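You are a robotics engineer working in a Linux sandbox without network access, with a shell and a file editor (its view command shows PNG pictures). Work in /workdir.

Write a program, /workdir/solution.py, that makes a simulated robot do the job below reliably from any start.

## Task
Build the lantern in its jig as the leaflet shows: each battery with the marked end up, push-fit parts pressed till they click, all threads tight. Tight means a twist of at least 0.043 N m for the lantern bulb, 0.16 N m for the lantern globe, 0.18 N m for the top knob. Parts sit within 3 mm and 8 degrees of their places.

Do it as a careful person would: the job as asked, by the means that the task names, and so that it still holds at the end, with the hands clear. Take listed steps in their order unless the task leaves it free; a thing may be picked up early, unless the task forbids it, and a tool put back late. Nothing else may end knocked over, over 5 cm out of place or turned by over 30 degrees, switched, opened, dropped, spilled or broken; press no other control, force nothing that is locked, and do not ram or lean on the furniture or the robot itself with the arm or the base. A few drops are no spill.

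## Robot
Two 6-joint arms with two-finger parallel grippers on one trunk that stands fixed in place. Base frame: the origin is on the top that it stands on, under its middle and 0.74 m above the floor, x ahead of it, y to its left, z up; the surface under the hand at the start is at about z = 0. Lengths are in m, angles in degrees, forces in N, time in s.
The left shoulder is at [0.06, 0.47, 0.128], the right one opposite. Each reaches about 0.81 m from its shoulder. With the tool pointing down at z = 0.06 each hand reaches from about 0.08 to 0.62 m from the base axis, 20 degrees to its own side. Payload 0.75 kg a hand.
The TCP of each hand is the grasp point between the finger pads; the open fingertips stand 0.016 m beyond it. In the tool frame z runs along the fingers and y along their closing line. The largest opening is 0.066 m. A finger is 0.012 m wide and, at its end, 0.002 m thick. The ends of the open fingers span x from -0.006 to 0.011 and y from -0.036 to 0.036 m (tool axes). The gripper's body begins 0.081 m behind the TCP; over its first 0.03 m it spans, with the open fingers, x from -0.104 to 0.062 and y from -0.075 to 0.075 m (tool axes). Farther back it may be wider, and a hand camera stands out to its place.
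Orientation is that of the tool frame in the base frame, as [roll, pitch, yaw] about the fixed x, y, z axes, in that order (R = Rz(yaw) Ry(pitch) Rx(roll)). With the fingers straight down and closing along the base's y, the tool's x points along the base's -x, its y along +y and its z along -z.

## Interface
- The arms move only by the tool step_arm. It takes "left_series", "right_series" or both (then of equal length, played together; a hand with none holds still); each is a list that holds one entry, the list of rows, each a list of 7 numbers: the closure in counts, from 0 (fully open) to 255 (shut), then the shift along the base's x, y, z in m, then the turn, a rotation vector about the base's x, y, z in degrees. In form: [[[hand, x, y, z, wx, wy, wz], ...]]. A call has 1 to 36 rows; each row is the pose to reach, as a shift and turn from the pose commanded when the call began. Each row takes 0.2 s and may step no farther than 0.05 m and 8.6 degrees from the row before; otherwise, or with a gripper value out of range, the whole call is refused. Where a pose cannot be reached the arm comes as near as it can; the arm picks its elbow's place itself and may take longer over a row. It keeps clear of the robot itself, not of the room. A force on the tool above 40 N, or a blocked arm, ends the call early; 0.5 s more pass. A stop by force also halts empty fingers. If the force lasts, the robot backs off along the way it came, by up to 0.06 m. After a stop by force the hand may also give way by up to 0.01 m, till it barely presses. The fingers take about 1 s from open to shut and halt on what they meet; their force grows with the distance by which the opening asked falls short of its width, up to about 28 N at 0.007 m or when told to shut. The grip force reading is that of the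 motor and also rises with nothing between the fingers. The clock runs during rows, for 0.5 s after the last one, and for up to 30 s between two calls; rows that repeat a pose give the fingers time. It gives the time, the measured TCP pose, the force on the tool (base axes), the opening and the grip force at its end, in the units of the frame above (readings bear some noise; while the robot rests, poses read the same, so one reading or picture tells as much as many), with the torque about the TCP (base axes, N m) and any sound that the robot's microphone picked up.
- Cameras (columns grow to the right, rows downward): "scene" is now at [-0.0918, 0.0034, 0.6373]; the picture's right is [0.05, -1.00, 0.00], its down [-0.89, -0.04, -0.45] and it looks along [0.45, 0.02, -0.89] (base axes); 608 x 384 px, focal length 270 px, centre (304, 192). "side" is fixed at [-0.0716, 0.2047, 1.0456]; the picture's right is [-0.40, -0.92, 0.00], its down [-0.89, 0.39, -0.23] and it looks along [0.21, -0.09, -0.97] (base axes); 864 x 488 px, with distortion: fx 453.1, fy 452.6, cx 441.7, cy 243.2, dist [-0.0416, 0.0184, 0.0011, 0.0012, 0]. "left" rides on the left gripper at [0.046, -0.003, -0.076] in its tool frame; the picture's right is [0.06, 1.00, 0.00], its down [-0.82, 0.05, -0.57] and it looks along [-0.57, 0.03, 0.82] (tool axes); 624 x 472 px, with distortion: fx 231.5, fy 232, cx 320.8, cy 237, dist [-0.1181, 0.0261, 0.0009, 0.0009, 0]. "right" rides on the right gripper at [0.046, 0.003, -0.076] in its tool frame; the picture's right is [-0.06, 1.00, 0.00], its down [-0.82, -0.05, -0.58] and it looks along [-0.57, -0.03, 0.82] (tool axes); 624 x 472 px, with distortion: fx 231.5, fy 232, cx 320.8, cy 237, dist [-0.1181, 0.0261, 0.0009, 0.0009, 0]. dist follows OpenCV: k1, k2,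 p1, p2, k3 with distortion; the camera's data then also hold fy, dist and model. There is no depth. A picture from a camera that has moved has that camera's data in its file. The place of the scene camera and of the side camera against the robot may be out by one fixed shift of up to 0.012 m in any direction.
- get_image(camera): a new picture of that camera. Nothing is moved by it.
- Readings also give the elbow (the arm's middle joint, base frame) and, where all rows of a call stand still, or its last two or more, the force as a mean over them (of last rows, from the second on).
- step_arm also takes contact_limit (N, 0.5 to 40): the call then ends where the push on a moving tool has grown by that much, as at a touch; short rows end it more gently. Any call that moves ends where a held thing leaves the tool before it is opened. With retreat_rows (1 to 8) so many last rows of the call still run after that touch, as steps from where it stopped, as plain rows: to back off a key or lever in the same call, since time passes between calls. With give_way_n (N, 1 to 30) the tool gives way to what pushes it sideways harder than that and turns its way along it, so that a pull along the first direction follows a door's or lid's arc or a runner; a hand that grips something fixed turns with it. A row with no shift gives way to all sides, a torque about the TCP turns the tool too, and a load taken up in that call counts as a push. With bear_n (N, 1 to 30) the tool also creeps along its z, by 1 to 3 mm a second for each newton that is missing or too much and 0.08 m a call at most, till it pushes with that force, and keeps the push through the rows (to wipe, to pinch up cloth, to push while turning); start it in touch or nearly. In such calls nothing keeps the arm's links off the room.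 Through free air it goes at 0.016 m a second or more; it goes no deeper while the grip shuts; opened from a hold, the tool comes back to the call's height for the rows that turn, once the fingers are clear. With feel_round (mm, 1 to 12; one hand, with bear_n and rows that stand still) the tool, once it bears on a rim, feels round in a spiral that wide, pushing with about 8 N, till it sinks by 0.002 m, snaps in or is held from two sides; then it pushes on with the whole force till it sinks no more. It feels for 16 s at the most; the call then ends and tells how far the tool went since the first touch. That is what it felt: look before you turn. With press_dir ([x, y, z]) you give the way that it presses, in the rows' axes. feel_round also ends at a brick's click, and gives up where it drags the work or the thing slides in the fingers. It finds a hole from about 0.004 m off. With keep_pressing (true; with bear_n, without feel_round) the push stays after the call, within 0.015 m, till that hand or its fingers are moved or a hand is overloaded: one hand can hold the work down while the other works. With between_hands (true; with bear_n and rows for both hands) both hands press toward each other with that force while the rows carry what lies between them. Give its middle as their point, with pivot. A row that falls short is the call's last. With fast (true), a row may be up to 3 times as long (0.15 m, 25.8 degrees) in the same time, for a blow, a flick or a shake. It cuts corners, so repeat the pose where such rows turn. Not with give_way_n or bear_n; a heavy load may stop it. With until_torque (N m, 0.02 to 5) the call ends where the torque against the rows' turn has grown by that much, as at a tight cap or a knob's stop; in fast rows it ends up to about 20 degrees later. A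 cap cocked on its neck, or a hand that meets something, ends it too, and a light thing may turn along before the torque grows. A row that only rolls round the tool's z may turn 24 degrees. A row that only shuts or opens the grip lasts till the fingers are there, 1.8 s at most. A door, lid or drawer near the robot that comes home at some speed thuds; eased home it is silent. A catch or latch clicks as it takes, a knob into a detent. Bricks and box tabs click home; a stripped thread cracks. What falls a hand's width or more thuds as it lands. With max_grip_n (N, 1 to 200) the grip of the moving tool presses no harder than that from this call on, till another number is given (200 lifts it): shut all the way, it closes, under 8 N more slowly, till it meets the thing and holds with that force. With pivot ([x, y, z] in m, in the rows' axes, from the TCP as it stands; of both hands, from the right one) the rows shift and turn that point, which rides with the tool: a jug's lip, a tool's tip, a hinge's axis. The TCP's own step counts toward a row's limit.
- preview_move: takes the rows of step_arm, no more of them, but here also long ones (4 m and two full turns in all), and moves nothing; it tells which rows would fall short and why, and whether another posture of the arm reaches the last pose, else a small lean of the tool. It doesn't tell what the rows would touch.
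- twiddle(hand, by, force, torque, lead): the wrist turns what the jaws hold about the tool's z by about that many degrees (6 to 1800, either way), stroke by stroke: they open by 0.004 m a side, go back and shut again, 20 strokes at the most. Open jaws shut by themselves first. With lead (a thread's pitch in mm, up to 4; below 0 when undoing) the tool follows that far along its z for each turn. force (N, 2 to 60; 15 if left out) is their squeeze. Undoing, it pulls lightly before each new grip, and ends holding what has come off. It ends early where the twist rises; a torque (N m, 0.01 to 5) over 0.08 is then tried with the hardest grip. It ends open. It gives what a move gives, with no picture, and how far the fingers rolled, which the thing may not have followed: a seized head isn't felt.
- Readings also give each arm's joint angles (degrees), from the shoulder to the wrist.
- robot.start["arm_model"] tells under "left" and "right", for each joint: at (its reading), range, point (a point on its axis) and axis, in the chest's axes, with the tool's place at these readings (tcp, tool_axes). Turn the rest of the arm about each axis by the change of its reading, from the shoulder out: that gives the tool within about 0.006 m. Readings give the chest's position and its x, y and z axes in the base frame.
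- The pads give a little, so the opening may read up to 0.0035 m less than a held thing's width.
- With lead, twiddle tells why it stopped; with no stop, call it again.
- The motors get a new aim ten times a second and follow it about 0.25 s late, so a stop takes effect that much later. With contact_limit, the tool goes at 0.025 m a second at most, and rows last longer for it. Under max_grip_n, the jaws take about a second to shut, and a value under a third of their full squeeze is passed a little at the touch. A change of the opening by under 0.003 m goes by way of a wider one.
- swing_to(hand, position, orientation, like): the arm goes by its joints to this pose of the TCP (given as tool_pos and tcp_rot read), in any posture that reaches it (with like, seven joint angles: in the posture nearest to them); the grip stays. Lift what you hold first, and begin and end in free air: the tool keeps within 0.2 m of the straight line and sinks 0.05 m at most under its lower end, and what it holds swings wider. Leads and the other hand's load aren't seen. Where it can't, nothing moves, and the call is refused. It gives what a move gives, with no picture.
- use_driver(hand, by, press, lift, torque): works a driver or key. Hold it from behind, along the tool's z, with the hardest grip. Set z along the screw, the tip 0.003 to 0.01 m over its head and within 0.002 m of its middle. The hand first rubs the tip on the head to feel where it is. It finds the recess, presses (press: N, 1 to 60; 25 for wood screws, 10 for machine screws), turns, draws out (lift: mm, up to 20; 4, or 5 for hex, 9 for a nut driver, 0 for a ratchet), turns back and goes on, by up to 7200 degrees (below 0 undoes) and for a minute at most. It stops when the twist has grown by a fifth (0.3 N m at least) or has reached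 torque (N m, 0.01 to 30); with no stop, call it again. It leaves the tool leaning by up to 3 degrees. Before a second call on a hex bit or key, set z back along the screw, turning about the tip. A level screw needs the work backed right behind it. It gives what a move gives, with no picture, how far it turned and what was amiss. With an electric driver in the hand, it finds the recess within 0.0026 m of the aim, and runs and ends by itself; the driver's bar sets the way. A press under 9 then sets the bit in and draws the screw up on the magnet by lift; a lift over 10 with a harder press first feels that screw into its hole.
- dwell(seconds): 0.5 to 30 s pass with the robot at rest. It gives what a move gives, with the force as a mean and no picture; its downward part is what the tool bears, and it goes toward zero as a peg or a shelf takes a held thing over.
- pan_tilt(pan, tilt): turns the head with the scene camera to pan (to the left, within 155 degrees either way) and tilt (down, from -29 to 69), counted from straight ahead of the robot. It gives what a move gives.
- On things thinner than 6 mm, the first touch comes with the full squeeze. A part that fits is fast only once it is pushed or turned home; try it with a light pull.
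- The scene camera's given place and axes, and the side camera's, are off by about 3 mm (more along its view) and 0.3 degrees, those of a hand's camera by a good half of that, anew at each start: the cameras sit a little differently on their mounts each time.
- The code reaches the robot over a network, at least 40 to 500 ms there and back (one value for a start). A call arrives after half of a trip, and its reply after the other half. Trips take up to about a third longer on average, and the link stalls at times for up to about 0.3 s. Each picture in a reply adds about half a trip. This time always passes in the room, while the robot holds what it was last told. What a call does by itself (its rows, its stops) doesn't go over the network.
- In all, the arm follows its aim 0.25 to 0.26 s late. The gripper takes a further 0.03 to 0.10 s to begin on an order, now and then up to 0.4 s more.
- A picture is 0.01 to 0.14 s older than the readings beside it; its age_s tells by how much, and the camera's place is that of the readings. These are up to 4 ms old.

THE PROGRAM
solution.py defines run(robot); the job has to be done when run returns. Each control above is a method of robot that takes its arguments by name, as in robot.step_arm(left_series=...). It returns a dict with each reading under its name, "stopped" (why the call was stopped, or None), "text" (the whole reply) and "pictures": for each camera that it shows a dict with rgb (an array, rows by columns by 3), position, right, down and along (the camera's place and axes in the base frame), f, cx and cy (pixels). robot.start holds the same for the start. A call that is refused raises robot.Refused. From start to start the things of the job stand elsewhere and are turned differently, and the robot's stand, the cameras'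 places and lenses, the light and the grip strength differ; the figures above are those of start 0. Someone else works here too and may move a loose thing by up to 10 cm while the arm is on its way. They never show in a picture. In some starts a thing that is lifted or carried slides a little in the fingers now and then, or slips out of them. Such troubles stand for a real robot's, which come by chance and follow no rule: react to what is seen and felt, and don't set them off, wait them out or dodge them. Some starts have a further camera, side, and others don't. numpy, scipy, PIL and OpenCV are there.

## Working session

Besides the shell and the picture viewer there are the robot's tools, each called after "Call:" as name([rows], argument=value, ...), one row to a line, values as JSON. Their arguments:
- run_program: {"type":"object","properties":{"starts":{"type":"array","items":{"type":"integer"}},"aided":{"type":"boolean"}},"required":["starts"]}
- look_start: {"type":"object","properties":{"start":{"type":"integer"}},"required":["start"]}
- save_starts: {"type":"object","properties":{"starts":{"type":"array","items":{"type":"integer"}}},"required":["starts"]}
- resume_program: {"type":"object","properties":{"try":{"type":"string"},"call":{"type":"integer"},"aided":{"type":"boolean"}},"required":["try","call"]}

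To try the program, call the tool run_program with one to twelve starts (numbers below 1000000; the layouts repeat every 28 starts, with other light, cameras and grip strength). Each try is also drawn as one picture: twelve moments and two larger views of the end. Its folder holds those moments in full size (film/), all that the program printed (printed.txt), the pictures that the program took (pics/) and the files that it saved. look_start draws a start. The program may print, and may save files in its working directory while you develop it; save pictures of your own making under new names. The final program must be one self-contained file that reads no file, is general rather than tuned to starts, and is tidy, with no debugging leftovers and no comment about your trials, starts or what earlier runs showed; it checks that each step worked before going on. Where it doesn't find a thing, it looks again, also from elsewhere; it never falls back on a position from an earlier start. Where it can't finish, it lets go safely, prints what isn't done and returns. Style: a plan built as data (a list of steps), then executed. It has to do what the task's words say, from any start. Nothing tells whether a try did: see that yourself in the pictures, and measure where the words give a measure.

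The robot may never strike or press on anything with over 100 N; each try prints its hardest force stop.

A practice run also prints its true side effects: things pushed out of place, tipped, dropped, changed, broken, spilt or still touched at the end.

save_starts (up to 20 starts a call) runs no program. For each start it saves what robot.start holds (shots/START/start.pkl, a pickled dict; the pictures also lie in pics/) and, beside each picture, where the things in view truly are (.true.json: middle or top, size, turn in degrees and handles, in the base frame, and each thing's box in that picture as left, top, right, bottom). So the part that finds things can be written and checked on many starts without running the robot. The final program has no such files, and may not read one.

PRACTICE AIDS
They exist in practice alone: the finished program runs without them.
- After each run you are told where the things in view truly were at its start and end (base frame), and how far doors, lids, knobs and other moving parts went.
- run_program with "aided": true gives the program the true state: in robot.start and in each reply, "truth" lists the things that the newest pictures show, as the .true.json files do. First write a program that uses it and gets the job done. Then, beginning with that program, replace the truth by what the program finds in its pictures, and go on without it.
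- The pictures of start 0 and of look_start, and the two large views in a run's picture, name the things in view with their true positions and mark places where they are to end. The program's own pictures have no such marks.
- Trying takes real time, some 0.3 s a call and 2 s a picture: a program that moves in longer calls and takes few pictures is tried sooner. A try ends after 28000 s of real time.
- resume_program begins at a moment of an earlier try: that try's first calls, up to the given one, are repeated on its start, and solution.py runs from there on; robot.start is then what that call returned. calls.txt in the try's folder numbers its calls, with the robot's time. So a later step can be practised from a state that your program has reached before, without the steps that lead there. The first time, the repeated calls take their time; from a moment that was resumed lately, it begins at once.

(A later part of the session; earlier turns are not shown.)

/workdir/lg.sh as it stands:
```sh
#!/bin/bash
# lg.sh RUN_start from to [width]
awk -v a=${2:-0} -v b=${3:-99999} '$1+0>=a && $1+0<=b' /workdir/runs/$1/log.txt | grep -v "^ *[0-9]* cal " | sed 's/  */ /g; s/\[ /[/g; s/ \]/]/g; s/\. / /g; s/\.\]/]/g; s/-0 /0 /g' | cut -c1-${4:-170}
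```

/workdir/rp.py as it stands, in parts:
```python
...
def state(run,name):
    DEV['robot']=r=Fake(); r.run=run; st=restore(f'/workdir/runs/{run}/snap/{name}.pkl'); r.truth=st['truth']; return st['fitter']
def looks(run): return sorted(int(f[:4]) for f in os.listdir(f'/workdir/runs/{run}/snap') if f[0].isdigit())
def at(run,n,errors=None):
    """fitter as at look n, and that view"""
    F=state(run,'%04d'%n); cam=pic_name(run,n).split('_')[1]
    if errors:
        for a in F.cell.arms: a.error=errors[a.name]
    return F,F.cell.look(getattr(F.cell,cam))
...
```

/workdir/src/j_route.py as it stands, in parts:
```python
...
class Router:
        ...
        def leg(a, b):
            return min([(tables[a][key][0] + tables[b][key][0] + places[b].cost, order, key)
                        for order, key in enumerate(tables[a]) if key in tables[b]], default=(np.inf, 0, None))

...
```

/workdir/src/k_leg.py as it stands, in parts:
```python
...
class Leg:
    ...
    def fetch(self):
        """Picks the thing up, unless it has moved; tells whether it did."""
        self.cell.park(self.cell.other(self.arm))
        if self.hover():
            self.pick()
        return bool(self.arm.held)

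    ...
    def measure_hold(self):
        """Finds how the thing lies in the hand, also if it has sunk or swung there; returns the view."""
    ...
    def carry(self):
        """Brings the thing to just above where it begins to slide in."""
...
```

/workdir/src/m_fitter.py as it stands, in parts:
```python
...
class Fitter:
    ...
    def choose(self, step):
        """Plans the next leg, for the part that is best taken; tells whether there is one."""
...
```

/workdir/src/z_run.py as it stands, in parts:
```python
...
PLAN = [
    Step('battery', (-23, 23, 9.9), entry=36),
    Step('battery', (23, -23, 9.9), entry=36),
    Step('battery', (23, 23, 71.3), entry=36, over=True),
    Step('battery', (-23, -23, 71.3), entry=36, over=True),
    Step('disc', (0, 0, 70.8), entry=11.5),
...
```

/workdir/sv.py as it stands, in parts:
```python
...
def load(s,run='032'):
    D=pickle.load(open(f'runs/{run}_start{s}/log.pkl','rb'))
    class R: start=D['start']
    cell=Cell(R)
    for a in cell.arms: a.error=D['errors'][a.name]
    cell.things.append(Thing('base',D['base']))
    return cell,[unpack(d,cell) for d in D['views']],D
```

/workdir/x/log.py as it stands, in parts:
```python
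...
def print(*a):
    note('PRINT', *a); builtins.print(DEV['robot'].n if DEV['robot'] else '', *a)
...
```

Call:
run_program(starts=[4,8,12,14,15,16,17,20,21], aided=true)

```text
start 4: the program ran to its end; ended at 597 s after 376 calls; force stops 0; side effects: none; picture: runs/040_start4/film.png
truly, at the start (base frame, m): large battery middle [0.195, 0.134, 0.031], turned -16.0 degrees; large battery middle [0.192, 0.229, 0.031], turned -29.0 degrees; large battery middle [0.323, 0.246, 0.031], turned -49.0 degrees; large battery middle [0.201, 0.302, 0.031], turned -66.0 degrees; contact disc middle [0.256, 0.452, 0.008], turned 26.0 degrees; reflector cone middle [0.49, 0.096, 0.014], turned 44.0 degrees; diffuser tube middle [0.43, -0.271, 0.024], turned 99.0 degrees; globe gasket middle [0.151, -0.031, 0.004], turned 143.0 degrees; lantern hood middle [0.432, 0.409, 0.009], turned 175.0 degrees; sealing washer middle [0.155, -0.153, 0.004], turned 136.0 degrees; battery cover middle [0.424, 0.261, 0.045], turned -88.0 degrees; switch button middle [0.58, -0.214, 0.008], turned 71.0 degrees; lantern bulb middle [0.234, -0.084, 0.009], turned 100.0 degrees; lantern globe middle [0.336, -0.072, 0.062], turned 54.0 degrees; guard bar middle [0.423, -0.065, 0.058], turned -89.0 degrees; guard bar middle [0.424, -0.11, 0.058], turned -89.0 degrees
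truly, at the end (base frame, m): large battery middle [0.367, 0.092, 0.041], turned 11.0 degrees; large battery middle [0.321, 0.092, 0.041], turned 172.0 degrees; large battery middle [0.321, 0.138, 0.041], turned -58.0 degrees; large battery middle [0.368, 0.138, 0.041], turned 21.0 degrees; contact disc middle [0.345, 0.115, 0.079], turned -82.0 degrees; reflector cone middle [0.49, 0.096, 0.014], turned 44.0 degrees; diffuser tube middle [0.43, -0.271, 0.024], turned 99.0 degrees; globe gasket middle [0.151, -0.031, 0.004], turned 143.0 degrees; lantern hood middle [0.432, 0.409, 0.009], turned 175.0 degrees; sealing washer middle [0.155, -0.153, 0.004], turned 136.0 degrees; battery cover middle [0.345, 0.115, 0.084], turned -89.0 degrees; switch button middle [0.58, -0.214, 0.008], turned 71.0 degrees; lantern bulb middle [0.234, -0.084, 0.009], turned 100.0 degrees; lantern globe middle [0.336, -0.072, 0.062], turned 54.0 degrees; guard bar middle [0.423, -0.065, 0.058], turned -89.0 degrees; guard bar middle [0.424, -0.11, 0.058], turned -89.0 degrees
178 battery: the battery does not go in
242 battery: the battery is no longer between the fingers
243 battery: the left arm was stopped: stopped in row 1 (left hand): the held thing left the tool; the commanded pose is now the measured one
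367 cone: the left arm was stopped: out of reach
375 Stopped: the cone could not be fitted
376 steps done 6 clock 597 real 985 cpu 187

start 8: the program ran to its end; ended at 1781 s after 995 calls; force stops 0; side effects: none; picture: runs/040_start8/film.png
truly, at the start (base frame, m): large battery middle [0.165, 0.111, 0.031], turned 71.0 degrees; large battery middle [0.219, 0.252, 0.031], turned 52.0 degrees; large battery middle [0.3, 0.266, 0.031], turned -24.0 degrees; large battery middle [0.333, 0.391, 0.031], turned 118.0 degrees; contact disc middle [0.053, 0.298, 0.008], turned 148.0 degrees; reflector cone middle [0.206, 0.015, 0.014], turned 174.0 degrees; diffuser tube middle [0.492, 0.011, 0.024], turned 19.0 degrees; globe gasket middle [0.138, -0.082, 0.004], turned -178.0 degrees; lantern hood middle [0.507, 0.412, 0.009], turned 167.0 degrees; sealing washer middle [0.226, -0.101, 0.004], turned 132.0 degrees; battery cover middle [0.45, 0.266, 0.045], turned -86.0 degrees; switch button middle [0.321, -0.19, 0.008], turned -7.0 degrees; lantern bulb middle [0.486, 0.07, 0.019], turned 32.0 degrees; lantern globe middle [0.311, -0.072, 0.062], turned -126.0 degrees; guard bar middle [0.415, -0.06, 0.058], turned -90.0 degrees; guard bar middle [0.415, -0.105, 0.058], turned -90.0 degrees
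truly, at the end (base frame, m): large battery middle [0.321, 0.138, 0.041], turned 104.0 degrees; large battery middle [0.367, 0.138, 0.041], turned -95.0 degrees; large battery middle [0.321, 0.092, 0.041], turned 146.0 degrees; large battery middle [0.367, 0.092, 0.041], turned 82.0 degrees; contact disc middle [0.345, 0.115, 0.079], turned 140.0 degrees; reflector cone middle [0.344, 0.115, 0.107], turned -179.0 degrees; diffuser tube middle [0.345, 0.115, 0.144], turned 60.0 degrees; globe gasket middle [0.344, 0.115, 0.097], turned -144.0 degrees; lantern hood middle [0.345, 0.114, 0.198], turned 90.0 degrees; sealing washer middle [0.345, 0.115, 0.211], turned 146.0 degrees; battery cover middle [0.345, 0.115, 0.084], turned -90.0 degrees; switch button middle [0.302, 0.115, 0.101], turned 14.0 degrees; lantern bulb middle [0.345, 0.115, 0.135], turned -97.0 degrees; lantern globe middle [0.345, 0.115, 0.163], turned -76.0 degrees; guard bar middle [0.302, 0.072, 0.145], turned -90.0 degrees; guard bar middle [0.301, 0.158, 0.145], turned -90.0 degrees
813 knob: the left arm was stopped: stopped in row 3 (left hand): the held thing left the tool; the commanded pose is now the measured one
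822 knob: the left arm was stopped: stopped in row 6 (left hand): the held thing left the tool; the commanded pose is now the measured one
839 knob: the left arm was stopped: stopped in row 4 (left hand): the held thing left the tool; the commanded pose is now the measured one
849 knob: the left arm was stopped: stopped in row 3 (left hand): the held thing left the tool; the commanded pose is now the measured one
858 knob: the left arm was stopped: stopped in row 3 (left hand): the held thing left the tool; the commanded pose is now the measured one
871 knob: the left arm was stopped: stopped in row 3 (left hand): the held thing left the tool; the commanded pose is now the measured one
884 knob: the left arm was stopped: stopped in row 3 (left hand): the held thing left the tool; the commanded pose is now the measured one
897 knob: the left arm was stopped: stopped in row 3 (left hand): the held thing left the tool; the commanded pose is now the measured one
910 knob: the left arm was stopped: stopped in row 1 (left hand): the held thing left the tool; the commanded pose is now the measured one
920 knob: the left arm was stopped: stopped in row 1 (left hand): the held thing left the tool; the commanded pose is now the measured one
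932 knob: the left arm was stopped: stopped in row 6 (left hand): the held thing left the tool; the commanded pose is now the measured one
948 knob: the left arm was stopped: stopped in row 6 (left hand): the held thing left the tool; the commanded pose is now the measured one
961 knob: the left arm was stopped: stopped in row 1 (left hand): the held thing left the tool; the commanded pose is now the measured one
974 knob: the left arm was stopped: stopped in row 4 (left hand): the held thing left the tool; the commanded pose is now the measured one
983 knob: the left arm was stopped: stopped in row 3 (left hand): the held thing left the tool; the commanded pose is now the measured one
993 knob: the left arm was stopped: stopped in row 3 (left hand): the held thing left the tool; the commanded pose is now the measured one
994 Stopped: the knob could not be fitted
995 steps done 18 clock 1781 real 3020 cpu 155

start 12: the program ran to its end; ended at 1310 s after 822 calls; force stops 0; side effects: none; picture: runs/040_start12/film.png
truly, at the start (base frame, m): large battery middle [0.199, 0.031, 0.031], turned -9.0 degrees; large battery middle [0.334, 0.373, 0.031], turned 64.0 degrees; large battery middle [0.28, 0.283, 0.031], turned -64.0 degrees; large battery middle [0.396, 0.455, 0.031], turned -78.0 degrees; contact disc middle [0.035, 0.203, 0.008], turned -87.0 degrees; reflector cone middle [0.136, 0.164, 0.014], turned 126.0 degrees; diffuser tube middle [0.48, -0.178, 0.024], turned 108.0 degrees; globe gasket middle [0.124, -0.031, 0.004], turned -3.0 degrees; lantern hood middle [0.553, 0.419, 0.009], turned -77.0 degrees; sealing washer middle [0.24, 0.218, 0.004], turned 160.0 degrees; battery cover middle [0.401, 0.278, 0.045],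 turned -180.0 degrees; switch button middle [0.156, 0.087, 0.008], turned 108.0 degrees; lantern bulb middle [0.203, 0.076, 0.019], turned -74.0 degrees; lantern globe middle [0.277, -0.149, 0.062], turned -106.0 degrees; guard bar middle [0.416, -0.038, 0.058], turned -96.0 degrees; guard bar middle [0.411, -0.083, 0.058], turned -96.0 degrees
truly, at the end (base frame, m): large battery middle [0.321, 0.092, 0.041], turned -88.0 degrees; large battery middle [0.368, 0.092, 0.041], turned 29.0 degrees; large battery middle [0.368, 0.138, 0.041], turned -22.0 degrees; contact disc middle [0.345, 0.115, 0.079], turned -92.0 degrees; reflector cone middle [0.344, 0.115, 0.107], turned 149.0 degrees; diffuser tube middle [0.345, 0.116, 0.144], turned 30.0 degrees; globe gasket middle [0.344, 0.115, 0.097], turned -8.0 degrees; lantern hood middle [0.345, 0.116, 0.198], turned 90.0 degrees; sealing washer middle [0.345, 0.116, 0.211], turned -147.0 degrees; battery cover middle [0.345, 0.115, 0.084], turned -90.0 degrees; switch button middle [0.302, 0.115, 0.101], turned -165.0 degrees; lantern bulb middle [0.345, 0.115, 0.135], turned 119.0 degrees; lantern globe middle [0.345, 0.115, 0.163], turned -56.0 degrees; guard bar middle [0.301, 0.158, 0.145], turned -90.0 degrees; guard bar middle [0.388, 0.073, 0.145], turned -135.0 degrees; guard bar middle [0.387, 0.159, 0.145], turned -91.0 degrees
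772 knob: the left arm was stopped: stopped in row 4 (left hand): the held thing left the tool; the commanded pose is now the measured one
783 knob: the left arm was stopped: stopped in row 4 (left hand): the held thing left the tool; the commanded pose is now the measured one
822 steps done 20 clock 1310 real 2187 cpu 159

start 14: the program ran to its end; ended at 1529 s after 914 calls; force stops 0; side effects: none; picture: runs/040_start14/film.png
truly, at the start (base frame, m): large battery middle [0.208, 0.127, 0.031], turned -67.0 degrees; large battery middle [0.267, 0.232, 0.031], turned 176.0 degrees; large battery middle [0.452, 0.171, 0.031], turned -150.0 degrees; large battery middle [0.253, 0.332, 0.031], turned 141.0 degrees; contact disc middle [0.271, 0.427, 0.008], turned 152.0 degrees; reflector cone middle [0.087, -0.041, 0.014], turned -75.0 degrees; diffuser tube middle [0.217, -0.042, 0.024], turned -12.0 degrees; globe gasket middle [0.309, -0.093, 0.004], turned -53.0 degrees; lantern hood middle [0.496, 0.434, 0.009], turned -113.0 degrees; sealing washer middle [0.108, 0.059, 0.004], turned 166.0 degrees; battery cover middle [0.402, 0.274, 0.045], turned -84.0 degrees; switch button middle [0.228, 0.177, 0.008], turned -18.0 degrees; lantern bulb middle [0.305, -0.223, 0.019], turned 108.0 degrees; lantern globe middle [0.245, -0.192, 0.062], turned -87.0 degrees; guard bar middle [0.402, -0.093, 0.058], turned -85.0 degrees; guard bar middle [0.406, -0.138, 0.058], turned -85.0 degrees
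truly, at the end (base frame, m): large battery middle [0.368, 0.092, 0.041], turned -38.0 degrees; large battery middle [0.322, 0.093, 0.041], turned -66.0 degrees; large battery middle [0.322, 0.139, 0.041], turned -163.0 degrees; large battery middle [0.368, 0.139, 0.041], turned -92.0 degrees; contact disc middle [0.345, 0.116, 0.079], turned 59.0 degrees; reflector cone middle [0.345, 0.116, 0.107], turned -88.0 degrees; diffuser tube middle [0.345, 0.116, 0.144], turned 17.0 degrees; globe gasket middle [0.345, 0.116, 0.097], turned -67.0 degrees; lantern hood middle [0.345, 0.115, 0.198], turned 90.0 degrees; sealing washer middle [0.345, 0.115, 0.211], turned 101.0 degrees; battery cover middle [0.345, 0.116, 0.084], turned -90.0 degrees; switch button middle [0.302, 0.115, 0.101], turned 24.0 degrees; lantern bulb middle [0.345, 0.116, 0.135], turned 123.0 degrees; lantern globe middle [0.345, 0.116, 0.163], turned -21.0 degrees; guard bar middle [0.302, 0.072, 0.145], turned -90.0 degrees; guard bar middle [0.301, 0.158, 0.145], turned -90.0 degrees
914 steps done 20 clock 1528 real 2253 cpu 159

start 15: the program ran to its end; ended at 1363 s after 858 calls; force stops 0; side effects: none; picture: runs/040_start15/film.png
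truly, at the start (base frame, m): large battery middle [0.334, 0.264, 0.031], turned 106.0 degrees; large battery middle [0.176, 0.334, 0.031], turned -134.0 degrees; large battery middle [0.489, 0.127, 0.031], turned 21.0 degrees; large battery middle [0.269, 0.336, 0.031], turned -172.0 degrees; contact disc middle [0.208, 0.205, 0.008], turned 73.0 degrees; reflector cone middle [0.176, 0.005, 0.014], turned -51.0 degrees; diffuser tube middle [0.219, 0.115, 0.024], turned -102.0 degrees; globe gasket middle [0.555, -0.211, 0.004], turned -152.0 degrees; lantern hood middle [0.467, 0.444, 0.009], turned 18.0 degrees; sealing washer middle [0.302, -0.273, 0.004], turned 50.0 degrees; battery cover middle [0.448, 0.286, 0.045], turned -79.0 degrees; switch button middle [0.35, 0.009, 0.008], turned -54.0 degrees; lantern bulb middle [0.145, -0.195, 0.019], turned -47.0 degrees; lantern globe middle [0.221, -0.101, 0.062], turned -49.0 degrees; guard bar middle [0.41, -0.07, 0.058], turned -85.0 degrees; guard bar middle [0.414, -0.115, 0.058], turned -85.0 degrees
truly, at the end (base frame, m): large battery middle [0.321, 0.139, 0.041], turned 84.0 degrees; large battery middle [0.367, 0.093, 0.041], turned -135.0 degrees; large battery middle [0.321, 0.093, 0.041], turned -32.0 degrees; large battery middle [0.368, 0.139, 0.041], turned 128.0 degrees; contact disc middle [0.344, 0.116, 0.079], turned 29.0 degrees; reflector cone middle [0.345, 0.115, 0.107], turned 10.0 degrees; diffuser tube middle [0.345, 0.115, 0.144], turned -101.0 degrees; globe gasket middle [0.344, 0.116, 0.097], turned -42.0 degrees; lantern hood middle [0.344, 0.115, 0.198], turned -90.0 degrees; sealing washer middle [0.344, 0.116, 0.211], turned 165.0 degrees; battery cover middle [0.345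, 0.115, 0.084], turned -90.0 degrees; switch button middle [0.302, 0.115, 0.101], turned -94.0 degrees; lantern bulb middle [0.345, 0.115, 0.135], turned 149.0 degrees; lantern globe middle [0.345, 0.116, 0.163], turned -2.0 degrees; guard bar middle [0.301, 0.158, 0.145], turned -74.0 degrees; guard bar middle [0.388, 0.073, 0.145], turned 0.0 degrees
858 steps done 20 clock 1363 real 2164 cpu 147

start 16: the program ran to its end; ended at 1321 s after 869 calls; force stops 0; side effects: none; picture: runs/040_start16/film.png
truly, at the start (base frame, m): large battery middle [0.265, 0.252, 0.031], turned 44.0 degrees; large battery middle [0.098, 0.258, 0.031], turned -147.0 degrees; large battery middle [0.481, 0.176, 0.031], turned 159.0 degrees; large battery middle [0.341, 0.316, 0.031], turned -173.0 degrees; contact disc middle [0.225, 0.408, 0.008], turned -127.0 degrees; reflector cone middle [0.207, 0.081, 0.014], turned 95.0 degrees; diffuser tube middle [0.479, 0.077, 0.024], turned -30.0 degrees; globe gasket middle [0.14, -0.044, 0.004], turned 39.0 degrees; lantern hood middle [0.493, 0.436, 0.009], turned -163.0 degrees; sealing washer middle [0.232, -0.071, 0.004], turned 77.0 degrees; battery cover middle [0.434, 0.286, 0.045], turned -89.0 degrees; switch button middle [0.124, -0.12, 0.008], turned -36.0 degrees; lantern bulb middle [0.256, -0.001, 0.019], turned -95.0 degrees; lantern globe middle [0.306, -0.09, 0.062], turned -178.0 degrees; guard bar middle [0.406, -0.061, 0.058], turned -89.0 degrees; guard bar middle [0.406, -0.106, 0.058], turned -89.0 degrees
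truly, at the end (base frame, m): large battery middle [0.322, 0.138, 0.041], turned 34.0 degrees; large battery middle [0.367, 0.092, 0.041], turned -120.0 degrees; large battery middle [0.321, 0.092, 0.041], turned -9.0 degrees; large battery middle [0.368, 0.138, 0.041], turned 160.0 degrees; contact disc middle [0.345, 0.115, 0.079], turned 154.0 degrees; reflector cone middle [0.345, 0.114, 0.107], turned 122.0 degrees; diffuser tube middle [0.345, 0.115, 0.144], turned -14.0 degrees; globe gasket middle [0.345, 0.115, 0.097], turned 79.0 degrees; lantern hood middle [0.493, 0.436, 0.009], turned -163.0 degrees; sealing washer middle [0.232, -0.071, 0.004], turned 77.0 degrees; battery cover middle [0.345, 0.115, 0.084], turned -90.0 degrees; switch button middle [0.302, 0.115, 0.101], turned 39.0 degrees; lantern bulb middle [0.345, 0.115, 0.135], turned 162.0 degrees; lantern globe middle [0.345, 0.115, 0.163], turned -139.0 degrees; guard bar middle [0.302, 0.072, 0.145], turned -90.0 degrees; guard bar middle [0.302, 0.158, 0.145], turned -79.0 degrees
105 battery: the left arm was stopped: stopped in row 13 (left hand): the held thing left the tool; the commanded pose is now the measured one
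195 battery: the battery cannot be set down as it lies in the hand
261 battery: the left arm was stopped: out of reach
268 battery: the left arm was stopped: out of reach
784 bar: the bar meets something on its way down
797 bar: the bar meets something on its way down
813 bar: the bar meets something on its way down
837 bar: the fingers closed to 0 mm on the bar
868 Stopped: the bar could not be fitted
869 steps done 15 clock 1321 real 2008 cpu 224

start 17: the program ran to its end; ended at 1561 s after 995 calls; force stops 0; side effects: none; picture: runs/040_start17/film.png
truly, at the start (base frame, m): large battery middle [0.183, 0.193, 0.031], turned -80.0 degrees; large battery middle [0.234, 0.3, 0.031], turned -134.0 degrees; large battery middle [0.441, 0.111, 0.031], turned -18.0 degrees; large battery middle [0.313, 0.337, 0.031], turned 129.0 degrees; contact disc middle [0.28, 0.448, 0.008], turned -141.0 degrees; reflector cone middle [0.145, 0.064, 0.014], turned -101.0 degrees; diffuser tube middle [0.488, -0.189, 0.024], turned 97.0 degrees; globe gasket middle [0.146, -0.129, 0.004], turned -142.0 degrees; lantern hood middle [0.433, 0.411, 0.009], turned 21.0 degrees; sealing washer middle [0.148, 0.14, 0.004], turned -77.0 degrees; battery cover middle [0.409, 0.265, 0.045], turned -89.0 degrees; switch button middle [0.255, 0.021, 0.008], turned 98.0 degrees; lantern bulb middle [0.342, -0.213, 0.019], turned 163.0 degrees; lantern globe middle [0.282, -0.136, 0.062], turned -56.0 degrees; guard bar middle [0.421, -0.066, 0.058], turned -90.0 degrees; guard bar middle [0.421, -0.111, 0.058], turned -90.0 degrees
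truly, at the end (base frame, m): large battery middle [0.368, 0.093, 0.041], turned -56.0 degrees; large battery middle [0.368, 0.139, 0.041], turned 28.0 degrees; large battery middle [0.322, 0.092, 0.041], turned -58.0 degrees; large battery middle [0.322, 0.139, 0.041], turned 95.0 degrees; contact disc middle [0.345, 0.116, 0.079], turned 124.0 degrees; reflector cone middle [0.344, 0.13, 0.11], turned -74.0 degrees; diffuser tube middle [0.344, 0.134, 0.147], turned 77.0 degrees; globe gasket middle [0.344, 0.129, 0.101], turned -102.0 degrees; lantern hood middle [0.345, 0.137, 0.201], turned -91.0 degrees; sealing washer middle [0.345, 0.139, 0.214], turned -68.0 degrees; battery cover middle [0.345, 0.128, 0.087], turned -90.0 degrees; switch button middle [0.302, 0.13, 0.104], turned 67.0 degrees; lantern bulb middle [0.345, 0.132, 0.138], turned -135.0 degrees; lantern globe middle [0.345, 0.135, 0.167], turned -8.0 degrees; guard bar middle [0.302, 0.09, 0.152], turned -74.0 degrees; guard bar middle [0.302, 0.176, 0.145], turned -79.0 degrees
138 battery: the battery cannot be set down as it lies in the hand
602 bar: the left arm was stopped: out of reach
887 knob: the left arm was stopped: stopped in row 4 (left hand): the held thing left the tool; the commanded pose is now the measured one
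900 knob: the left arm was stopped: stopped in row 6 (left hand): the held thing left the tool; the commanded pose is now the measured one
918 knob: the left arm was stopped: stopped in row 4 (left hand): the held thing left the tool; the commanded pose is now the measured one
928 knob: the fingers closed to 23 mm on the knob
932 knob: the fingers closed to 13 mm on the knob
938 knob: the fingers closed to 16 mm on the knob
945 knob: the fingers closed to 17 mm on the knob
951 knob: the fingers closed to 10 mm on the knob
955 knob: the fingers closed to 20 mm on the knob
965 knob: the fingers closed to 14 mm on the knob
971 knob: the fingers closed to 21 mm on the knob
977 knob: the fingers closed to 15 mm on the knob
981 knob: the fingers closed to 10 mm on the knob
985 knob: the fingers closed to 10 mm on the knob
989 knob: the fingers closed to 15 mm on the knob
993 knob: the fingers closed to 10 mm on the knob
994 Stopped: the knob could not be fitted
995 steps done 18 clock 1561 real 2355 cpu 162

start 20: the program ran to its end; ended at 1174 s after 799 calls; force stops 0; side effects: none; picture: runs/040_start20/film.png
truly, at the start (base frame, m): large battery middle [0.169, 0.214, 0.031], turned 138.0 degrees; large battery middle [0.147, 0.321, 0.031], turned 89.0 degrees; large battery middle [0.263, 0.221, 0.031], turned -13.0 degrees; large battery middle [0.294, 0.351, 0.031], turned -71.0 degrees; contact disc middle [0.198, 0.417, 0.008], turned -175.0 degrees; reflector cone middle [0.103, -0.068, 0.014], turned 150.0 degrees; diffuser tube middle [0.285, -0.151, 0.024], turned 78.0 degrees; globe gasket middle [0.409, 0.139, 0.004], turned 62.0 degrees; lantern hood middle [0.395, 0.425, 0.009], turned -90.0 degrees; sealing washer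 middle [0.09, -0.183, 0.004], turned 160.0 degrees; battery cover middle [0.403, 0.293, 0.045], turned -90.0 degrees; switch button middle [0.432, -0.004, 0.008], turned 43.0 degrees; lantern bulb middle [0.262, -0.01, 0.019], turned -32.0 degrees; lantern globe middle [0.327, -0.263, 0.062], turned 77.0 degrees; guard bar middle [0.359, -0.056, 0.058], turned -96.0 degrees; guard bar middle [0.354, -0.101, 0.058], turned -96.0 degrees
truly, at the end (base frame, m): large battery middle [0.272, 0.138, 0.041], turned 143.0 degrees; large battery middle [0.318, 0.092, 0.041], turned 100.0 degrees; large battery middle [0.272, 0.092, 0.041], turned 123.0 degrees; large battery middle [0.318, 0.138, 0.041], turned 125.0 degrees; contact disc middle [0.295, 0.115, 0.079], turned 94.0 degrees; reflector cone middle [0.295, 0.115, 0.107], turned 164.0 degrees; diffuser tube middle [0.295, 0.115, 0.144], turned 77.0 degrees; globe gasket middle [0.295, 0.115, 0.097], turned -167.0 degrees; lantern hood middle [0.295, 0.114, 0.198], turned -90.0 degrees; sealing washer middle [0.295, 0.115, 0.211], turned -154.0 degrees; battery cover middle [0.295, 0.115, 0.084], turned -90.0 degrees; switch button middle [0.252, 0.115, 0.101], turned 88.0 degrees; lantern bulb middle [0.295, 0.115, 0.135], turned -165.0 degrees; lantern globe middle [0.295, 0.115, 0.163], turned 64.0 degrees; guard bar middle [0.252, 0.072, 0.145], turned -90.0 degrees; guard bar middle [0.252, 0.158, 0.145], turned -94.0 degrees
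265 cone: the cone cannot be set down as it lies in the hand
799 steps done 20 clock 1174 real 2015 cpu 150

start 21: the program ran to its end; ended at 1569 s after 886 calls; force stops 0; side effects: none; picture: runs/040_start21/film.png
truly, at the start (base frame, m): large battery middle [0.303, 0.24, 0.031], turned -43.0 degrees; large battery middle [0.186, 0.365, 0.031], turned 14.0 degrees; large battery middle [0.466, 0.092, 0.031], turned -76.0 degrees; large battery middle [0.339, 0.331, 0.031], turned -59.0 degrees; contact disc middle [0.347, 0.485, 0.008], turned 120.0 degrees; reflector cone middle [0.459, 0.017, 0.014], turned -87.0 degrees; diffuser tube middle [0.586, -0.238, 0.024], turned -142.0 degrees; globe gasket middle [0.1, -0.185, 0.004], turned 2.0 degrees; lantern hood middle [0.508, 0.443, 0.009], turned 38.0 degrees; sealing washer middle [0.236, 0.017, 0.004], turned -162.0 degrees; battery cover middle [0.44, 0.28, 0.045], turned -90.0 degrees; switch button middle [0.331, -0.241, 0.008], turned -90.0 degrees; lantern bulb middle [0.213, -0.132, 0.019], turned -42.0 degrees; lantern globe middle [0.064, 0.1, 0.062], turned -41.0 degrees; guard bar middle [0.385, -0.03, 0.058], turned -84.0 degrees; guard bar middle [0.389, -0.074, 0.058], turned -84.0 degrees
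truly, at the end (base frame, m): large battery middle [0.369, 0.138, 0.041], turned -34.0 degrees; large battery middle [0.322, 0.092, 0.041], turned -173.0 degrees; large battery middle [0.323, 0.138, 0.041], turned -80.0 degrees; large battery middle [0.368, 0.091, 0.041], turned -76.0 degrees; contact disc middle [0.345, 0.115, 0.079], turned 13.0 degrees; reflector cone middle [0.345, 0.115, 0.107], turned -65.0 degrees; diffuser tube middle [0.345, 0.116, 0.144], turned -60.0 degrees; globe gasket middle [0.345, 0.115, 0.097], turned 69.0 degrees; lantern hood middle [0.345, 0.115, 0.198], turned -90.0 degrees; sealing washer middle [0.345, 0.116, 0.211], turned 105.0 degrees; battery cover middle [0.345, 0.115, 0.084], turned -90.0 degrees; switch button middle [0.302, 0.115, 0.101], turned -8.0 degrees; lantern bulb middle [0.345, 0.115, 0.135], turned 179.0 degrees; lantern globe middle [0.345, 0.115, 0.163], turned -143.0 degrees; guard bar middle [0.388, 0.072, 0.145], turned -75.0 degrees; guard bar middle [0.302, 0.158, 0.145], turned -76.0 degrees
148 battery: the left arm was stopped: out of reach
155 battery: the left arm was stopped: out of reach
161 battery: the left arm was stopped: out of reach
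542 tube: the tube does not go in
830 washer: the left arm was stopped: out of reach
831 washer: the left arm cannot reach there
832 washer: the left arm cannot reach there
833 washer: the left arm cannot reach there
843 washer: the washer is no longer between the fingers
885 Stopped: the knob could not be fitted
886 steps done 18 clock 1569 real 2314 cpu 216
```

```bash
cd /workdir; sort -k2 -n -r /tmp/mem.txt | head -2; ./lg.sh 040_start8 785 850 230 | grep -v "lantern \[" | head -30; ./lg.sh 040_start12 745 800 230 | grep -v "lantern \[" | head -20
```

```text
19:28:03 3020 964 8.32
19:27:03 3001 982 6.51
 813 >> stopped in row 3 (left hand): the held thing left the tool; the commanded pose is now the measured one
 813 PRINT knob: the left arm was stopped: stopped in row 3 (left hand): the held thing left the tool; the commanded pose is now the measured one
 822 >> stopped in row 6 (left hand): the held thing left the tool; the commanded pose is now the measured one
 822 PRINT knob: the left arm was stopped: stopped in row 6 (left hand): the held thing left the tool; the commanded pose is now the measured one
 839 >> stopped in row 4 (left hand): the held thing left the tool; the commanded pose is now the measured one
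 839 PRINT knob: the left arm was stopped: stopped in row 4 (left hand): the held thing left the tool; the commanded pose is now the measured one
 849 >> stopped in row 3 (left hand): the held thing left the tool; the commanded pose is now the measured one
 849 PRINT knob: the left arm was stopped: stopped in row 3 (left hand): the held thing left the tool; the commanded pose is now the measured one
 772 >> stopped in row 4 (left hand): the held thing left the tool; the commanded pose is now the measured one
 772 PRINT knob: the left arm was stopped: stopped in row 4 (left hand): the held thing left the tool; the commanded pose is now the measured one
 783 >> stopped in row 4 (left hand): the held thing left the tool; the commanded pose is now the measured one
 783 PRINT knob: the left arm was stopped: stopped in row 4 (left hand): the held thing left the tool; the commanded pose is now the measured one
 792 screw 2471.7181071079676 True idle 0.040 162:-0.02 110:0.01 110:-0.03 109:-0.01 110:-0.01 110:0.03 109:-0.02 110:0.01 110:0.02 109:0.00 110:0.00 110:0.03 109:-0.03 110:0.04 110:0.01 110:-0.01 110:-0.01 110:0.01 109:0.02 110:-
 794 screw 2471.7181071079676 True idle 0.040 4:0.29
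 797 == STEP 19 handle clock 1268 real 2136 cpu 158
 797 LEG handle right hold 5 lean 60 cost 2.4 [493 -88 4] t0 y-3 -> SEAT cpu 0
 800 sighted stand True [-1.2 -0.7 0.3][0.2 -0.3 0.1] a0.89/54
 800 sighted handle True [0.4 -0.6 0.3][-0.1 -0.4 -0.1] a0.91/43
```

```bash
cd /workdir; ./lg.sh 040_start17 850 932 260 | grep -v "lantern \[" | head -30; sed -n '800,822p' runs/040_start8/calls.txt | cut -c1-200
```

```text
 887 >> stopped in row 4 (left hand): the held thing left the tool; the commanded pose is now the measured one
 887 PRINT knob: the left arm was stopped: stopped in row 4 (left hand): the held thing left the tool; the commanded pose is now the measured one
 900 >> stopped in row 6 (left hand): the held thing left the tool; the commanded pose is now the measured one
 900 PRINT knob: the left arm was stopped: stopped in row 6 (left hand): the held thing left the tool; the commanded pose is now the measured one
 918 >> stopped in row 4 (left hand): the held thing left the tool; the commanded pose is now the measured one
 918 PRINT knob: the left arm was stopped: stopped in row 4 (left hand): the held thing left the tool; the commanded pose is now the measured one
 921 >> heard: pop
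 928 PRINT knob: the fingers closed to 23 mm on the knob
 932 PRINT knob: the fingers closed to 13 mm on the knob
800 1455.5 s step_arm
801 1456.7 s step_arm
802 1458.9 s step_arm
803 1461.1 s step_arm
804 1463.3 s step_arm
805 1465.1 s step_arm
806 1469.6 s step_arm
807 1471.1 s step_arm
808 1472.5 s step_arm
809 1473.6 s step_arm
810 1475.3 s step_arm
811 1476.5 s step_arm
812 1479.2 s step_arm
813 1480.8 s step_arm
814 1482.5 s step_arm
815 1484.2 s step_arm
816 1486.8 s step_arm
817 1488.3 s step_arm
818 1490.0 s step_arm
819 1491.1 s step_arm
820 1492.8 s step_arm
821 1494.2 s step_arm
822 1496.7 s step_arm
```

```bash
cd /workdir; awk '/STEP 18/{f=1} f' runs/040_start17/log.txt | grep -v PRINT | head -24 | cut -c1-200; sed -n '905,930p' runs/040_start17/calls.txt | awk '{printf "%s:%s ", $1,$2}'; echo; grep -h "screw" runs/040_start{8,12,14,15,16,17,20,21}/log.txt | awk '{n=NF; printf "%s %d %s idle %s ...%s %s %s\n",$1,$3,$4,$6,$(n-2),$(n-1),$n}' | paste - - | cut -c1-170; ls runs/040_start17/film
```

```text
 762 == STEP 18 knob clock 1216 real 1761 cpu 151
 762 LEG knob left hold 6 lean -15 cost 2.4 [ 73. -45.  -0.] t0 y-45 -> [210. 390.   0.] t0 y-30 cpu 7
 764  sighted knob True [-0.  -0.5  0.5][-0.1 -0.   0. ] a0.98/46
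 775  hold [-0.   0.  -4.9] [ 0.1 -1.9  0. ]  a0.97/33 w 28.7
 777  hold [-0.  0. -5.] [-0.1 -1.8 -0. ]  a1.00/33 w 28.7
 781  aligned [-0.8 -1.2  3. ] F [-1.  -0.5 -2.1]
 783  lower True [ 0.7 -0.7  0.5] lags 1.5:3N 2.5:7N 
 786  sighted knob True [ 0.8 -1.  -0.1][-0.1 -0.1  0. ] a1.00/49
 786 LEG knob left hold 0 lean 0 cost 1.0 [211. 389.  -0.] t0 y-30 -> SEAT cpu 0
 788  sighted knob True [-0.3  0.1  0. ][-0.1 -0.1 -0. ] a1.00/46
 797  hold [ 0.1 -0.   0.9] [-0.1  1.  -0.1]  a1.00/34 w 28.7
 801  hold [ 0.2 -0.   0.9] [-0.3  0.8 -0.1]  a0.97/34 w 28.7
 801  lantern [-0.1 -0.  -0. ][-0. -0.  0.] a0.89/235 seen [ 0.  -0.2 -0.1]
 802  aligned [ 0.5  0.1 13.3] F [ 7.2 -8.9  4.6]
 805  lower True [0.8 0.3 7.5] lags -1.9:4N 0.0:3N 2.5:6N 
 887    >> stopped in row 4 (left hand): the held thing left the tool; the commanded pose is now the measured one
 900    >> stopped in row 6 (left hand): the held thing left the tool; the commanded pose is now the measured one
 918    >> stopped in row 4 (left hand): the held thing left the tool; the commanded pose is now the measured one
 921    >> heard: pop
905:1443.5 906:1444.5 907:1445.9 908:1448.5 909:1449.8 910:1451.2 911:1452.6 912:1453.8 913:1455.0 914:1456.4 915:1457.8 916:1458.8 917:1461.3 918:1462.8 919:1463.7 920:1465.2 921:1467.4 922:1468.8 923:1470.2 924:1471.2 925:1472.2 926:1473.1 927:1474.1 928:1475.2 929:1476.4 930:1477.9 
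395 943 True idle 0.010 ...110:-0.01 109:-0.03 110:0.23	397 943 True idle 0.010 ...idle 0.010 4:0.24
530 832 True idle 0.055 ...110:-0.00 110:0.01 110:0.27	536 832 True idle 0.055 ...idle 0.055 4:0.78
367 931 True idle 0.030 ...110:0.02 110:0.01 110:0.15	372 931 True idle 0.030 ...4:0.06 4:0.07 4:0.17
518 931 True idle 0.050 ...110:0.03 109:0.04 110:0.13	520 931 True idle 0.050 ...idle 0.050 4:0.75
792 2471 True idle 0.040 ...110:-0.02 110:0.00 110:0.13	794 2471 True idle 0.040 ...idle 0.040 4:0.29
433 942 True idle 0.030 ...110:-0.01 108:-0.05 110:0.20	435 942 True idle 0.030 ...idle 0.030 4:0.18
565 723 True idle 0.045 ...109:0.01 110:-0.03 110:0.30	567 723 True idle 0.045 ...idle 0.045 4:0.34
845 1492 True idle 0.042 ...110:0.04 110:0.01 109:0.06	857 1492 False idle 0.042 ...4:0.03 4:-0.00 4:-0.01
878 2152 True idle 0.040 ...110:0.01 110:-0.01 109:0.17	888 2152 True idle 0.040 ...4:0.22 4:0.26 4:0.30
375 928 True idle 0.020 ...110:-0.05 109:-0.08 110:0.30	377 928 True idle 0.020 ...idle 0.020 4:0.25
521 282 True idle 0.045 ...0.045 173:0.07 110:0.06	536 282 False idle 0.045 ...4:0.01 4:0.04 4:-0.01
555 832 True idle 0.050 ...110:-0.03 110:0.00 110:0.25	557 832 True idle 0.050 ...idle 0.050 4:0.84
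830 2248 True idle 0.030 ...110:-0.01 109:-0.04 110:0.14	832 2248 True idle 0.030 ...idle 0.030 4:0.29
550 931 True idle 0.030 ...110:-0.02 109:0.03 110:0.08	552 931 True idle 0.030 ...idle 0.030 4:0.19
688 820 True idle 0.055 ...110:-0.01 110:0.03 109:0.09	693 820 True idle 0.055 ...idle 0.055 4:0.60
458 928 True idle 0.010 ...110:-0.03 109:-0.04 110:0.09	460 928 True idle 0.010 ...idle 0.010 4:0.18
596 723 True idle 0.050 ...110:0.00 110:0.04 110:0.26	598 723 True idle 0.050 ...idle 0.050 4:0.31
377 929 True idle 0.030 ...110:-0.05 108:-0.04 110:0.13	379 929 True idle 0.030 ...idle 0.030 4:0.22
506 709 True idle 0.045 ...110:0.01 110:-0.03 110:0.17	509 709 True idle 0.045 ...0.045 4:0.21 4:0.30
760 2249 True idle 0.045 ...110:-0.02 109:-0.01 110:0.07	764 2249 True idle 0.045 ...4:0.22 4:0.26 4:0.27
455 941 True idle 0.010 ...110:0.02 108:-0.03 110:0.22	457 941 True idle 0.010 ...idle 0.010 4:0.18
692 770 True idle 0.040 ...110:-0.03 109:0.01 110:0.31	694 770 True idle 0.040 ...idle 0.040 4:0.29
00_0s.png
01_44s.png
02_86s.png
03_174s.png
04_242s.png
05_380s.png
06_533s.png
07_769s.png
08_898s.png
09_1109s.png
10_1295s.png
11_1561s.png
```

```bash
cd /workdir; grep -E "WAY|missing|best (leaflet|rack|stand|knob|cone)" runs/040_start4/log.txt | head -8 | cut -c1-150; ./lg.sh 040_start4 320 376 170 | grep -v "lantern \[" | head -30; echo; grep -E "WAY|missing|best (leaflet|knob)" runs/040_start21/log.txt | head -8 | cut -c1-150;  ./lg.sh 040_start21 805 886 170 | grep -v "lantern \[" | grep -v look_at | head -40
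```

```text
  60 best rack [ 423. -102.   -0.] t0 y2 0.68 cpu 19
  60 best stand [489. -59.  -0.] t0 y4 0.85 cpu 2
  60 best leaflet None 0.00 cpu 1
  60 best knob [ 217. -228.   -0.] t0 y3 0.98 cpu 0
  60 best cone [488. 105.  -0.] t0 y2 0.79 cpu 4
  63 best leaflet None 0.00 cpu 0
  65 best leaflet None 0.00 cpu 1
  68 best leaflet None 0.00 cpu 0
 327 hold [-1.4 -0.6 1.8] [0.3 0 -0] a0.87/180 w 22.8
 331 hold [-1.5 -0.7 1.7] [0.1 0.1 -0] a0.92/178 w 22.8
 332 aligned [0.1 -0.4 14.9] F [5.2 -7 0.3]
 337 lower True [-0.7 -0.7 -0.7] lags -0.1:4N -1.0:3N -0.5:-2N -0.1:7N 2.4:9N 
 340 confirm True [0 -1.2 -0.6][0 0.3 -0] a0.99/210
 340 WAY OUT None cpu 11
 340 == STEP 5 cover clock 531 real 902 cpu 168
 340 LEG cover left hold 99 lean 0 cost 1.0 [421 270 -3] t0 y3 -> SEAT cpu 0
 342 sighted cover True [-1.4 0.4 -0.1][-0.1 0.1 -0.1] a0.94/604
 350 hold [-0.8 -0.6 -0.2] [0.3 -0.1 -0.1] a0.91/479 w 51.5
 352 hold [-0.8 -0.6 -0.1] [0.4 0 -0.1] a0.87/488 w 51.5
 356 hold [-0.9 -0.6 -0.2] [0.4 -0.1 -0.1] a0.91/489 w 51.5
 358 aligned [0.1 0.7 11.2] F [-4.3 6.2 -1.9]
 362 >> heard: snap
 362 lower True [0.6 -1.5 -0.7] lags 0.8:8N 1.2:2N 1.1:5N 2.4:6N {'snap'}
 364 == STEP 6 cone clock 567 real 945 cpu 170
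 364 NO ROUTE ['[488 105 -0] t0 y2']
 364 FIND ['cone'] [487.7 105 14.6]
 366 look_at [469 107 0] left
 367 >> left hand out of reach, approached as far as the arm can: row 1 (row 1: the arm is stretched; short by 0.011 m and 1.0 degrees)
 367 PRINT cone: the left arm was stopped: out of reach
 367 NO ROUTE []
 367 FIND ['cone'] [487.7 105 14.6]
 369 look_at [469 107 0] left
 371 look_at [481 38 0] left
 371 best cone [490 105 -0] t0 y-2 0.79 cpu 5
 371 NO ROUTE ['[490 105 -0] t0 y-2']
 371 FIND ['cone'] [489.8 105 14.9]
 373 look_at [469 107 0] left
 375 look_at [481 38 0] left

  66 best leaflet [544. 108.   0.] t26 y-2 0.74 cpu 3
  66 best knob [ 418. -258.   -0.] t0 y-2 0.98 cpu 0
  66 missing []
 276 WAY OUT ('cone', 'left', 15, '[150.   0.   0.] t0 y-60') cpu 4
 298 WAY OUT None cpu 11
 638 WAY OUT None cpu 7
 877 best knob [ 418. -259.   -0.] t0 y0 0.99 cpu 3
 881 best knob [ 418. -259.   -0.] t0 y0 0.98 cpu 3
 808 hold [-1.2 0.1 -0.5] [0.1 0.2 -0] a0.82/137 a0.81/135 a0.35/137 a0.25/146 w 37.2
 810 aligned [-0.1 -0.5 38.7] F [-0.9 0.8 -1.9]
 815 lower True [-0.6 0.6 -0.2] lags -0.4:4N -0.8:3N -0.6:2N 1.1:-1N 1.1:15N 
 818 confirm True [-0.1 0.9 0.1][0.1 -0.3 0] a0.99/123
 818 == STEP 17 washer clock 1421 real 2154 cpu 187
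 818 LEG washer left hold 6 lean -15 cost 2.3 [239 14 -0] t0 y-108 -> SEAT cpu 1
 820 sighted washer True [0.9 0.3 -0.4][-0.1 0 -0.3] a1.00/75
 829 hold [-1.1 0 1.2] [-0.3 -1.9 0.3] a0.98/63 w 24.7
 830 >> left hand out of reach, approached as far as the arm can: row 20 (row 20: joint 5 at its end (1 is at the shoulder); short by 0.003 m and 2.0 degrees)
 830 PRINT washer: the left arm was stopped: out of reach
 831 PRINT washer: the left arm cannot reach there
 832 PRINT washer: the left arm cannot reach there
 833 PRINT washer: the left arm cannot reach there
 833 LEG washer left hold 7 lean -38 cost 2.7 [240 15 -0] t0 y-123 -> SEAT cpu 0
 834 >> heard: thud
 835 sighted washer False [0.4 0.3 0][0 0 0] a0.01/75 [17.5 1.3 0][0 0 -0] a0.02/49
 835 displaced ['washer'] [240 15 -0] t0 y-123[0.2 0 0][0 0 0] a0.01/74
 835 FIND ['washer'] [240.3 14.5 3.5]
 842 best washer [179 13 -0] t0 y0 0.98 cpu 0
 843 PRINT washer: the washer is no longer between the fingers
 845 FIND ['washer'] [353.4 109.9 245]
 849 best washer [179 12 -0] t0 y4 1.00 cpu 0
 849 LEG washer left hold 0 lean 0 cost 2.0 [179 12 -0] t0 y-71 -> SEAT cpu 1
 851 sighted washer True [0.8 0.6 -0.4][-0.1 -0.1 -4.5] a0.97/69
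 861 hold [-0.9 0.1 2.6] [-0.5 -1.6 0.1] a1.00/54 w 24.8
 864 hold [-0.8 0.1 2.4] [-0.4 -1.8 0.1] a0.98/53 w 24.8
 865 aligned [-0.2 0.4 19.8] F [7.9 -9.4 4.1]
 869 lower True [-0.3 1.3 0.1] lags 1.0:4N -0.7:4N 1.1:5N 3.2:17N 
 872 confirm True [-0.2 0.7 0.1][1 1.4 0.1] a0.96/51
 872 == STEP 18 knob clock 1530 real 2253 cpu 198
 872 NO ROUTE ['[418 -258 -0] t0 y-2']
 872 FIND ['knob'] [418.4 -257.7 12.7]
 877 best knob [418 -259 -0] t0 y0 0.99 cpu 3
 877 NO ROUTE ['[418 -259 -0] t0 y0']
 877 FIND ['knob'] [418.3 -258.8 12.8]
 881 best knob [418 -259 -0] t0 y0 0.98 cpu 3
 881 NO ROUTE ['[418 -259 -0] t0 y0']
 881 FIND ['knob'] [418.1 -259 12.8]
 885 best knob [418 -259 -0] t0 y0 0.97 cpu 3
 885 NO ROUTE ['[418 -259 -0] t0 y-0']
```

```bash
cd /workdir; grep -h -B3 "out of reach, appr" runs/040*/log.txt | grep -E "LEG|out of reach|hold|look_at" | sed 's/left hand out of reach, approached as far as the arm can://; s/(1 is at the shoulder)//' | cut -c1-170; python3 - <<'E'
from rp import *
import pickle
st=pickle.load(open('shots/21/start.pkl','rb')); print(st['arm_model']['left']['range'], st['arm_model']['right']['range'])
F=state('040_start21','step17'); print([np.degrees(a.error[:7]).round(1) for a in F.cell.arms])
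E
```

```text
 254 LEG battery left hold 12 lean 45 cost 2.4 [ 79. 282.  16.] t90 y-0 -> SEAT cpu 1
 261    >>  row 2 (row 2: the arm would meet the robot's body; short by 0.022 m and 0.0 degrees)
 261 PRINT battery: the left arm was stopped: out of reach
 263 LEG battery left hold 12 lean 45 cost 3.1 [ 79. 284.  15.] t90 y-0 -> SEAT cpu 1
 268    >>  row 2 (row 2: the arm would meet the robot's body; short by 0.025 m and 0.0 degrees)
 601 LEG bar left hold 2 lean 30 cost 1.5 [415. -66.   6.] t0 y-60 -> SEAT cpu 2
 602    >>  row 2 (row 2: joint 5 at its end ; short by 0.006 m and 4.0 degrees)
 144 LEG battery left hold 12 lean 45 cost 2.4 [ 79. 281.  16.] t90 y-0 -> SEAT cpu 0
 148    >>  row 2 (row 2: the arm would meet the robot's body; short by 0.018 m and 0.0 degrees)
 148 PRINT battery: the left arm was stopped: out of reach
 150 LEG battery left hold 12 lean 45 cost 2.9 [ 82. 282.  16.] t90 y0 -> SEAT cpu 0
 155    >>  row 2 (row 2: the arm would meet the robot's body; short by 0.02 m and 0.0 degrees)
 155 PRINT battery: the left arm was stopped: out of reach
 157 LEG battery left hold 14 lean 60 cost 4.7 [ 82. 281.  15.] t91 y0 -> [150. -40.  61.] t180 y-180 cpu 7
 161    >>  row 2 (row 2: the arm would meet the robot's body; short by 0.009 m and 0.0 degrees)
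 818 LEG washer left hold 6 lean -15 cost 2.3 [239.  14.  -0.] t0 y-108 -> SEAT cpu 1
 829  hold [-1.1  0.   1.2] [-0.3 -1.9  0.3]  a0.98/63 w 24.7
 830    >>  row 20 (row 20: joint 5 at its end ; short by 0.003 m and 2.0 degrees)
 366 look_at [469. 107.   0.] left
 367    >>  row 1 (row 1: the arm is stretched; short by 0.011 m and 1.0 degrees)
[[-175.0, 175.0], [-104.0, 70.0], [0.0, 0.0], [2.0, 178.0], [-175.0, 175.0], [-105.0, 126.0], [-175.0, 175.0]] [[-175.0, 175.0], [-104.0, 70.0], [0.0, 0.0], [2.0, 178.0], [-175.0, 175.0], [-105.0, 126.0], [-175.0, 175.0]]
[array([ 0.2, -0. , -0.4,  0.9, -1.4,  0.6,  0.2]), array([-0.5,  0.3,  0.2, -0.5,  0.7,  1.7, -0. ])]
```

```bash
cd /workdir; cat > t24.py <<'E'
from rp import *
class Stop(Exception): pass
def spy(arm):
    def send(commands,**o):
        print(' q  ',np.degrees(arm.q).round()); print(' cmd',np.degrees(arm.command).round())
        for i,c in enumerate(commands):
            if i<3 or i>len(commands)-3 or abs(i-19)<2: print('  ',i+1,np.degrees(c).round())
        raise Stop
    arm.send=send
F,v=at('040_start21',829); F.cell.look=lambda a:v; leg=F.leg; leg.measure_hold(); spy(leg.arm)
try: leg.carry()
except Stop: pass
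n=[n for n in looks('040_start17') if n<602][-1]; print(n)
F=state('040_start17','step12'); F.choose(PLAN[12]); spy(F.leg.arm); spy(F.cell.right)
try: F.leg.fetch()
except Stop: pass
F=state('040_start4','0366'); print(np.degrees(F.cell.left.q).round(),np.degrees(F.cell.left.command).round())
E
python3 t24.py
```

```text
 829  hold [-1.1  0.   1.2] [-0.3 -1.9  0.3]  a0.98/63 w 24.7
 q   [ 72.  42.  62. -10.  91. -35.]
 cmd [ 72.  40.  62. -10.  91. -35.]
   1 [ 72.  40.  61. -10.  91. -35.]
   2 [ 72.  39.  56. -10.  97. -36.]
   3 [ 72.  38.  52. -10. 102. -37.]
   19 [ 68.  34.  35.  15. 113.  86.]
   20 [ 68.  34.  34.  16. 114.  93.]
   21 [ 63.  31.  38.  16. 112.  93.]
   25 [ 43.  21.  55.  16. 105.  91.]
   26 [ 43.  21.  55.  16. 105.  91.]
570
 601 LEG bar left hold 2 lean 30 cost 1.5 [415. -66.   6.] t0 y-60 -> SEAT cpu 1
 q   [ 52.  33.  36.  -2. 122. -59.]
 cmd [ 51.  29.  43.  -2. 117. -59.]
   1 [ 52.  34.  35.  -2. 122. -58.]
   2 [ 52.  34.  35.  -2. 121. -50.]
   3 [ 53.  35.  35.  -1. 119. -42.]
   13 [55. 42. 48.  5. 61. -4.]
   14 [55. 42. 48.  5. 61. -4.]
[ 39.  50.  16.   5. 112. -52.] [ 40.  50.  18.   5. 111. -53.]
```

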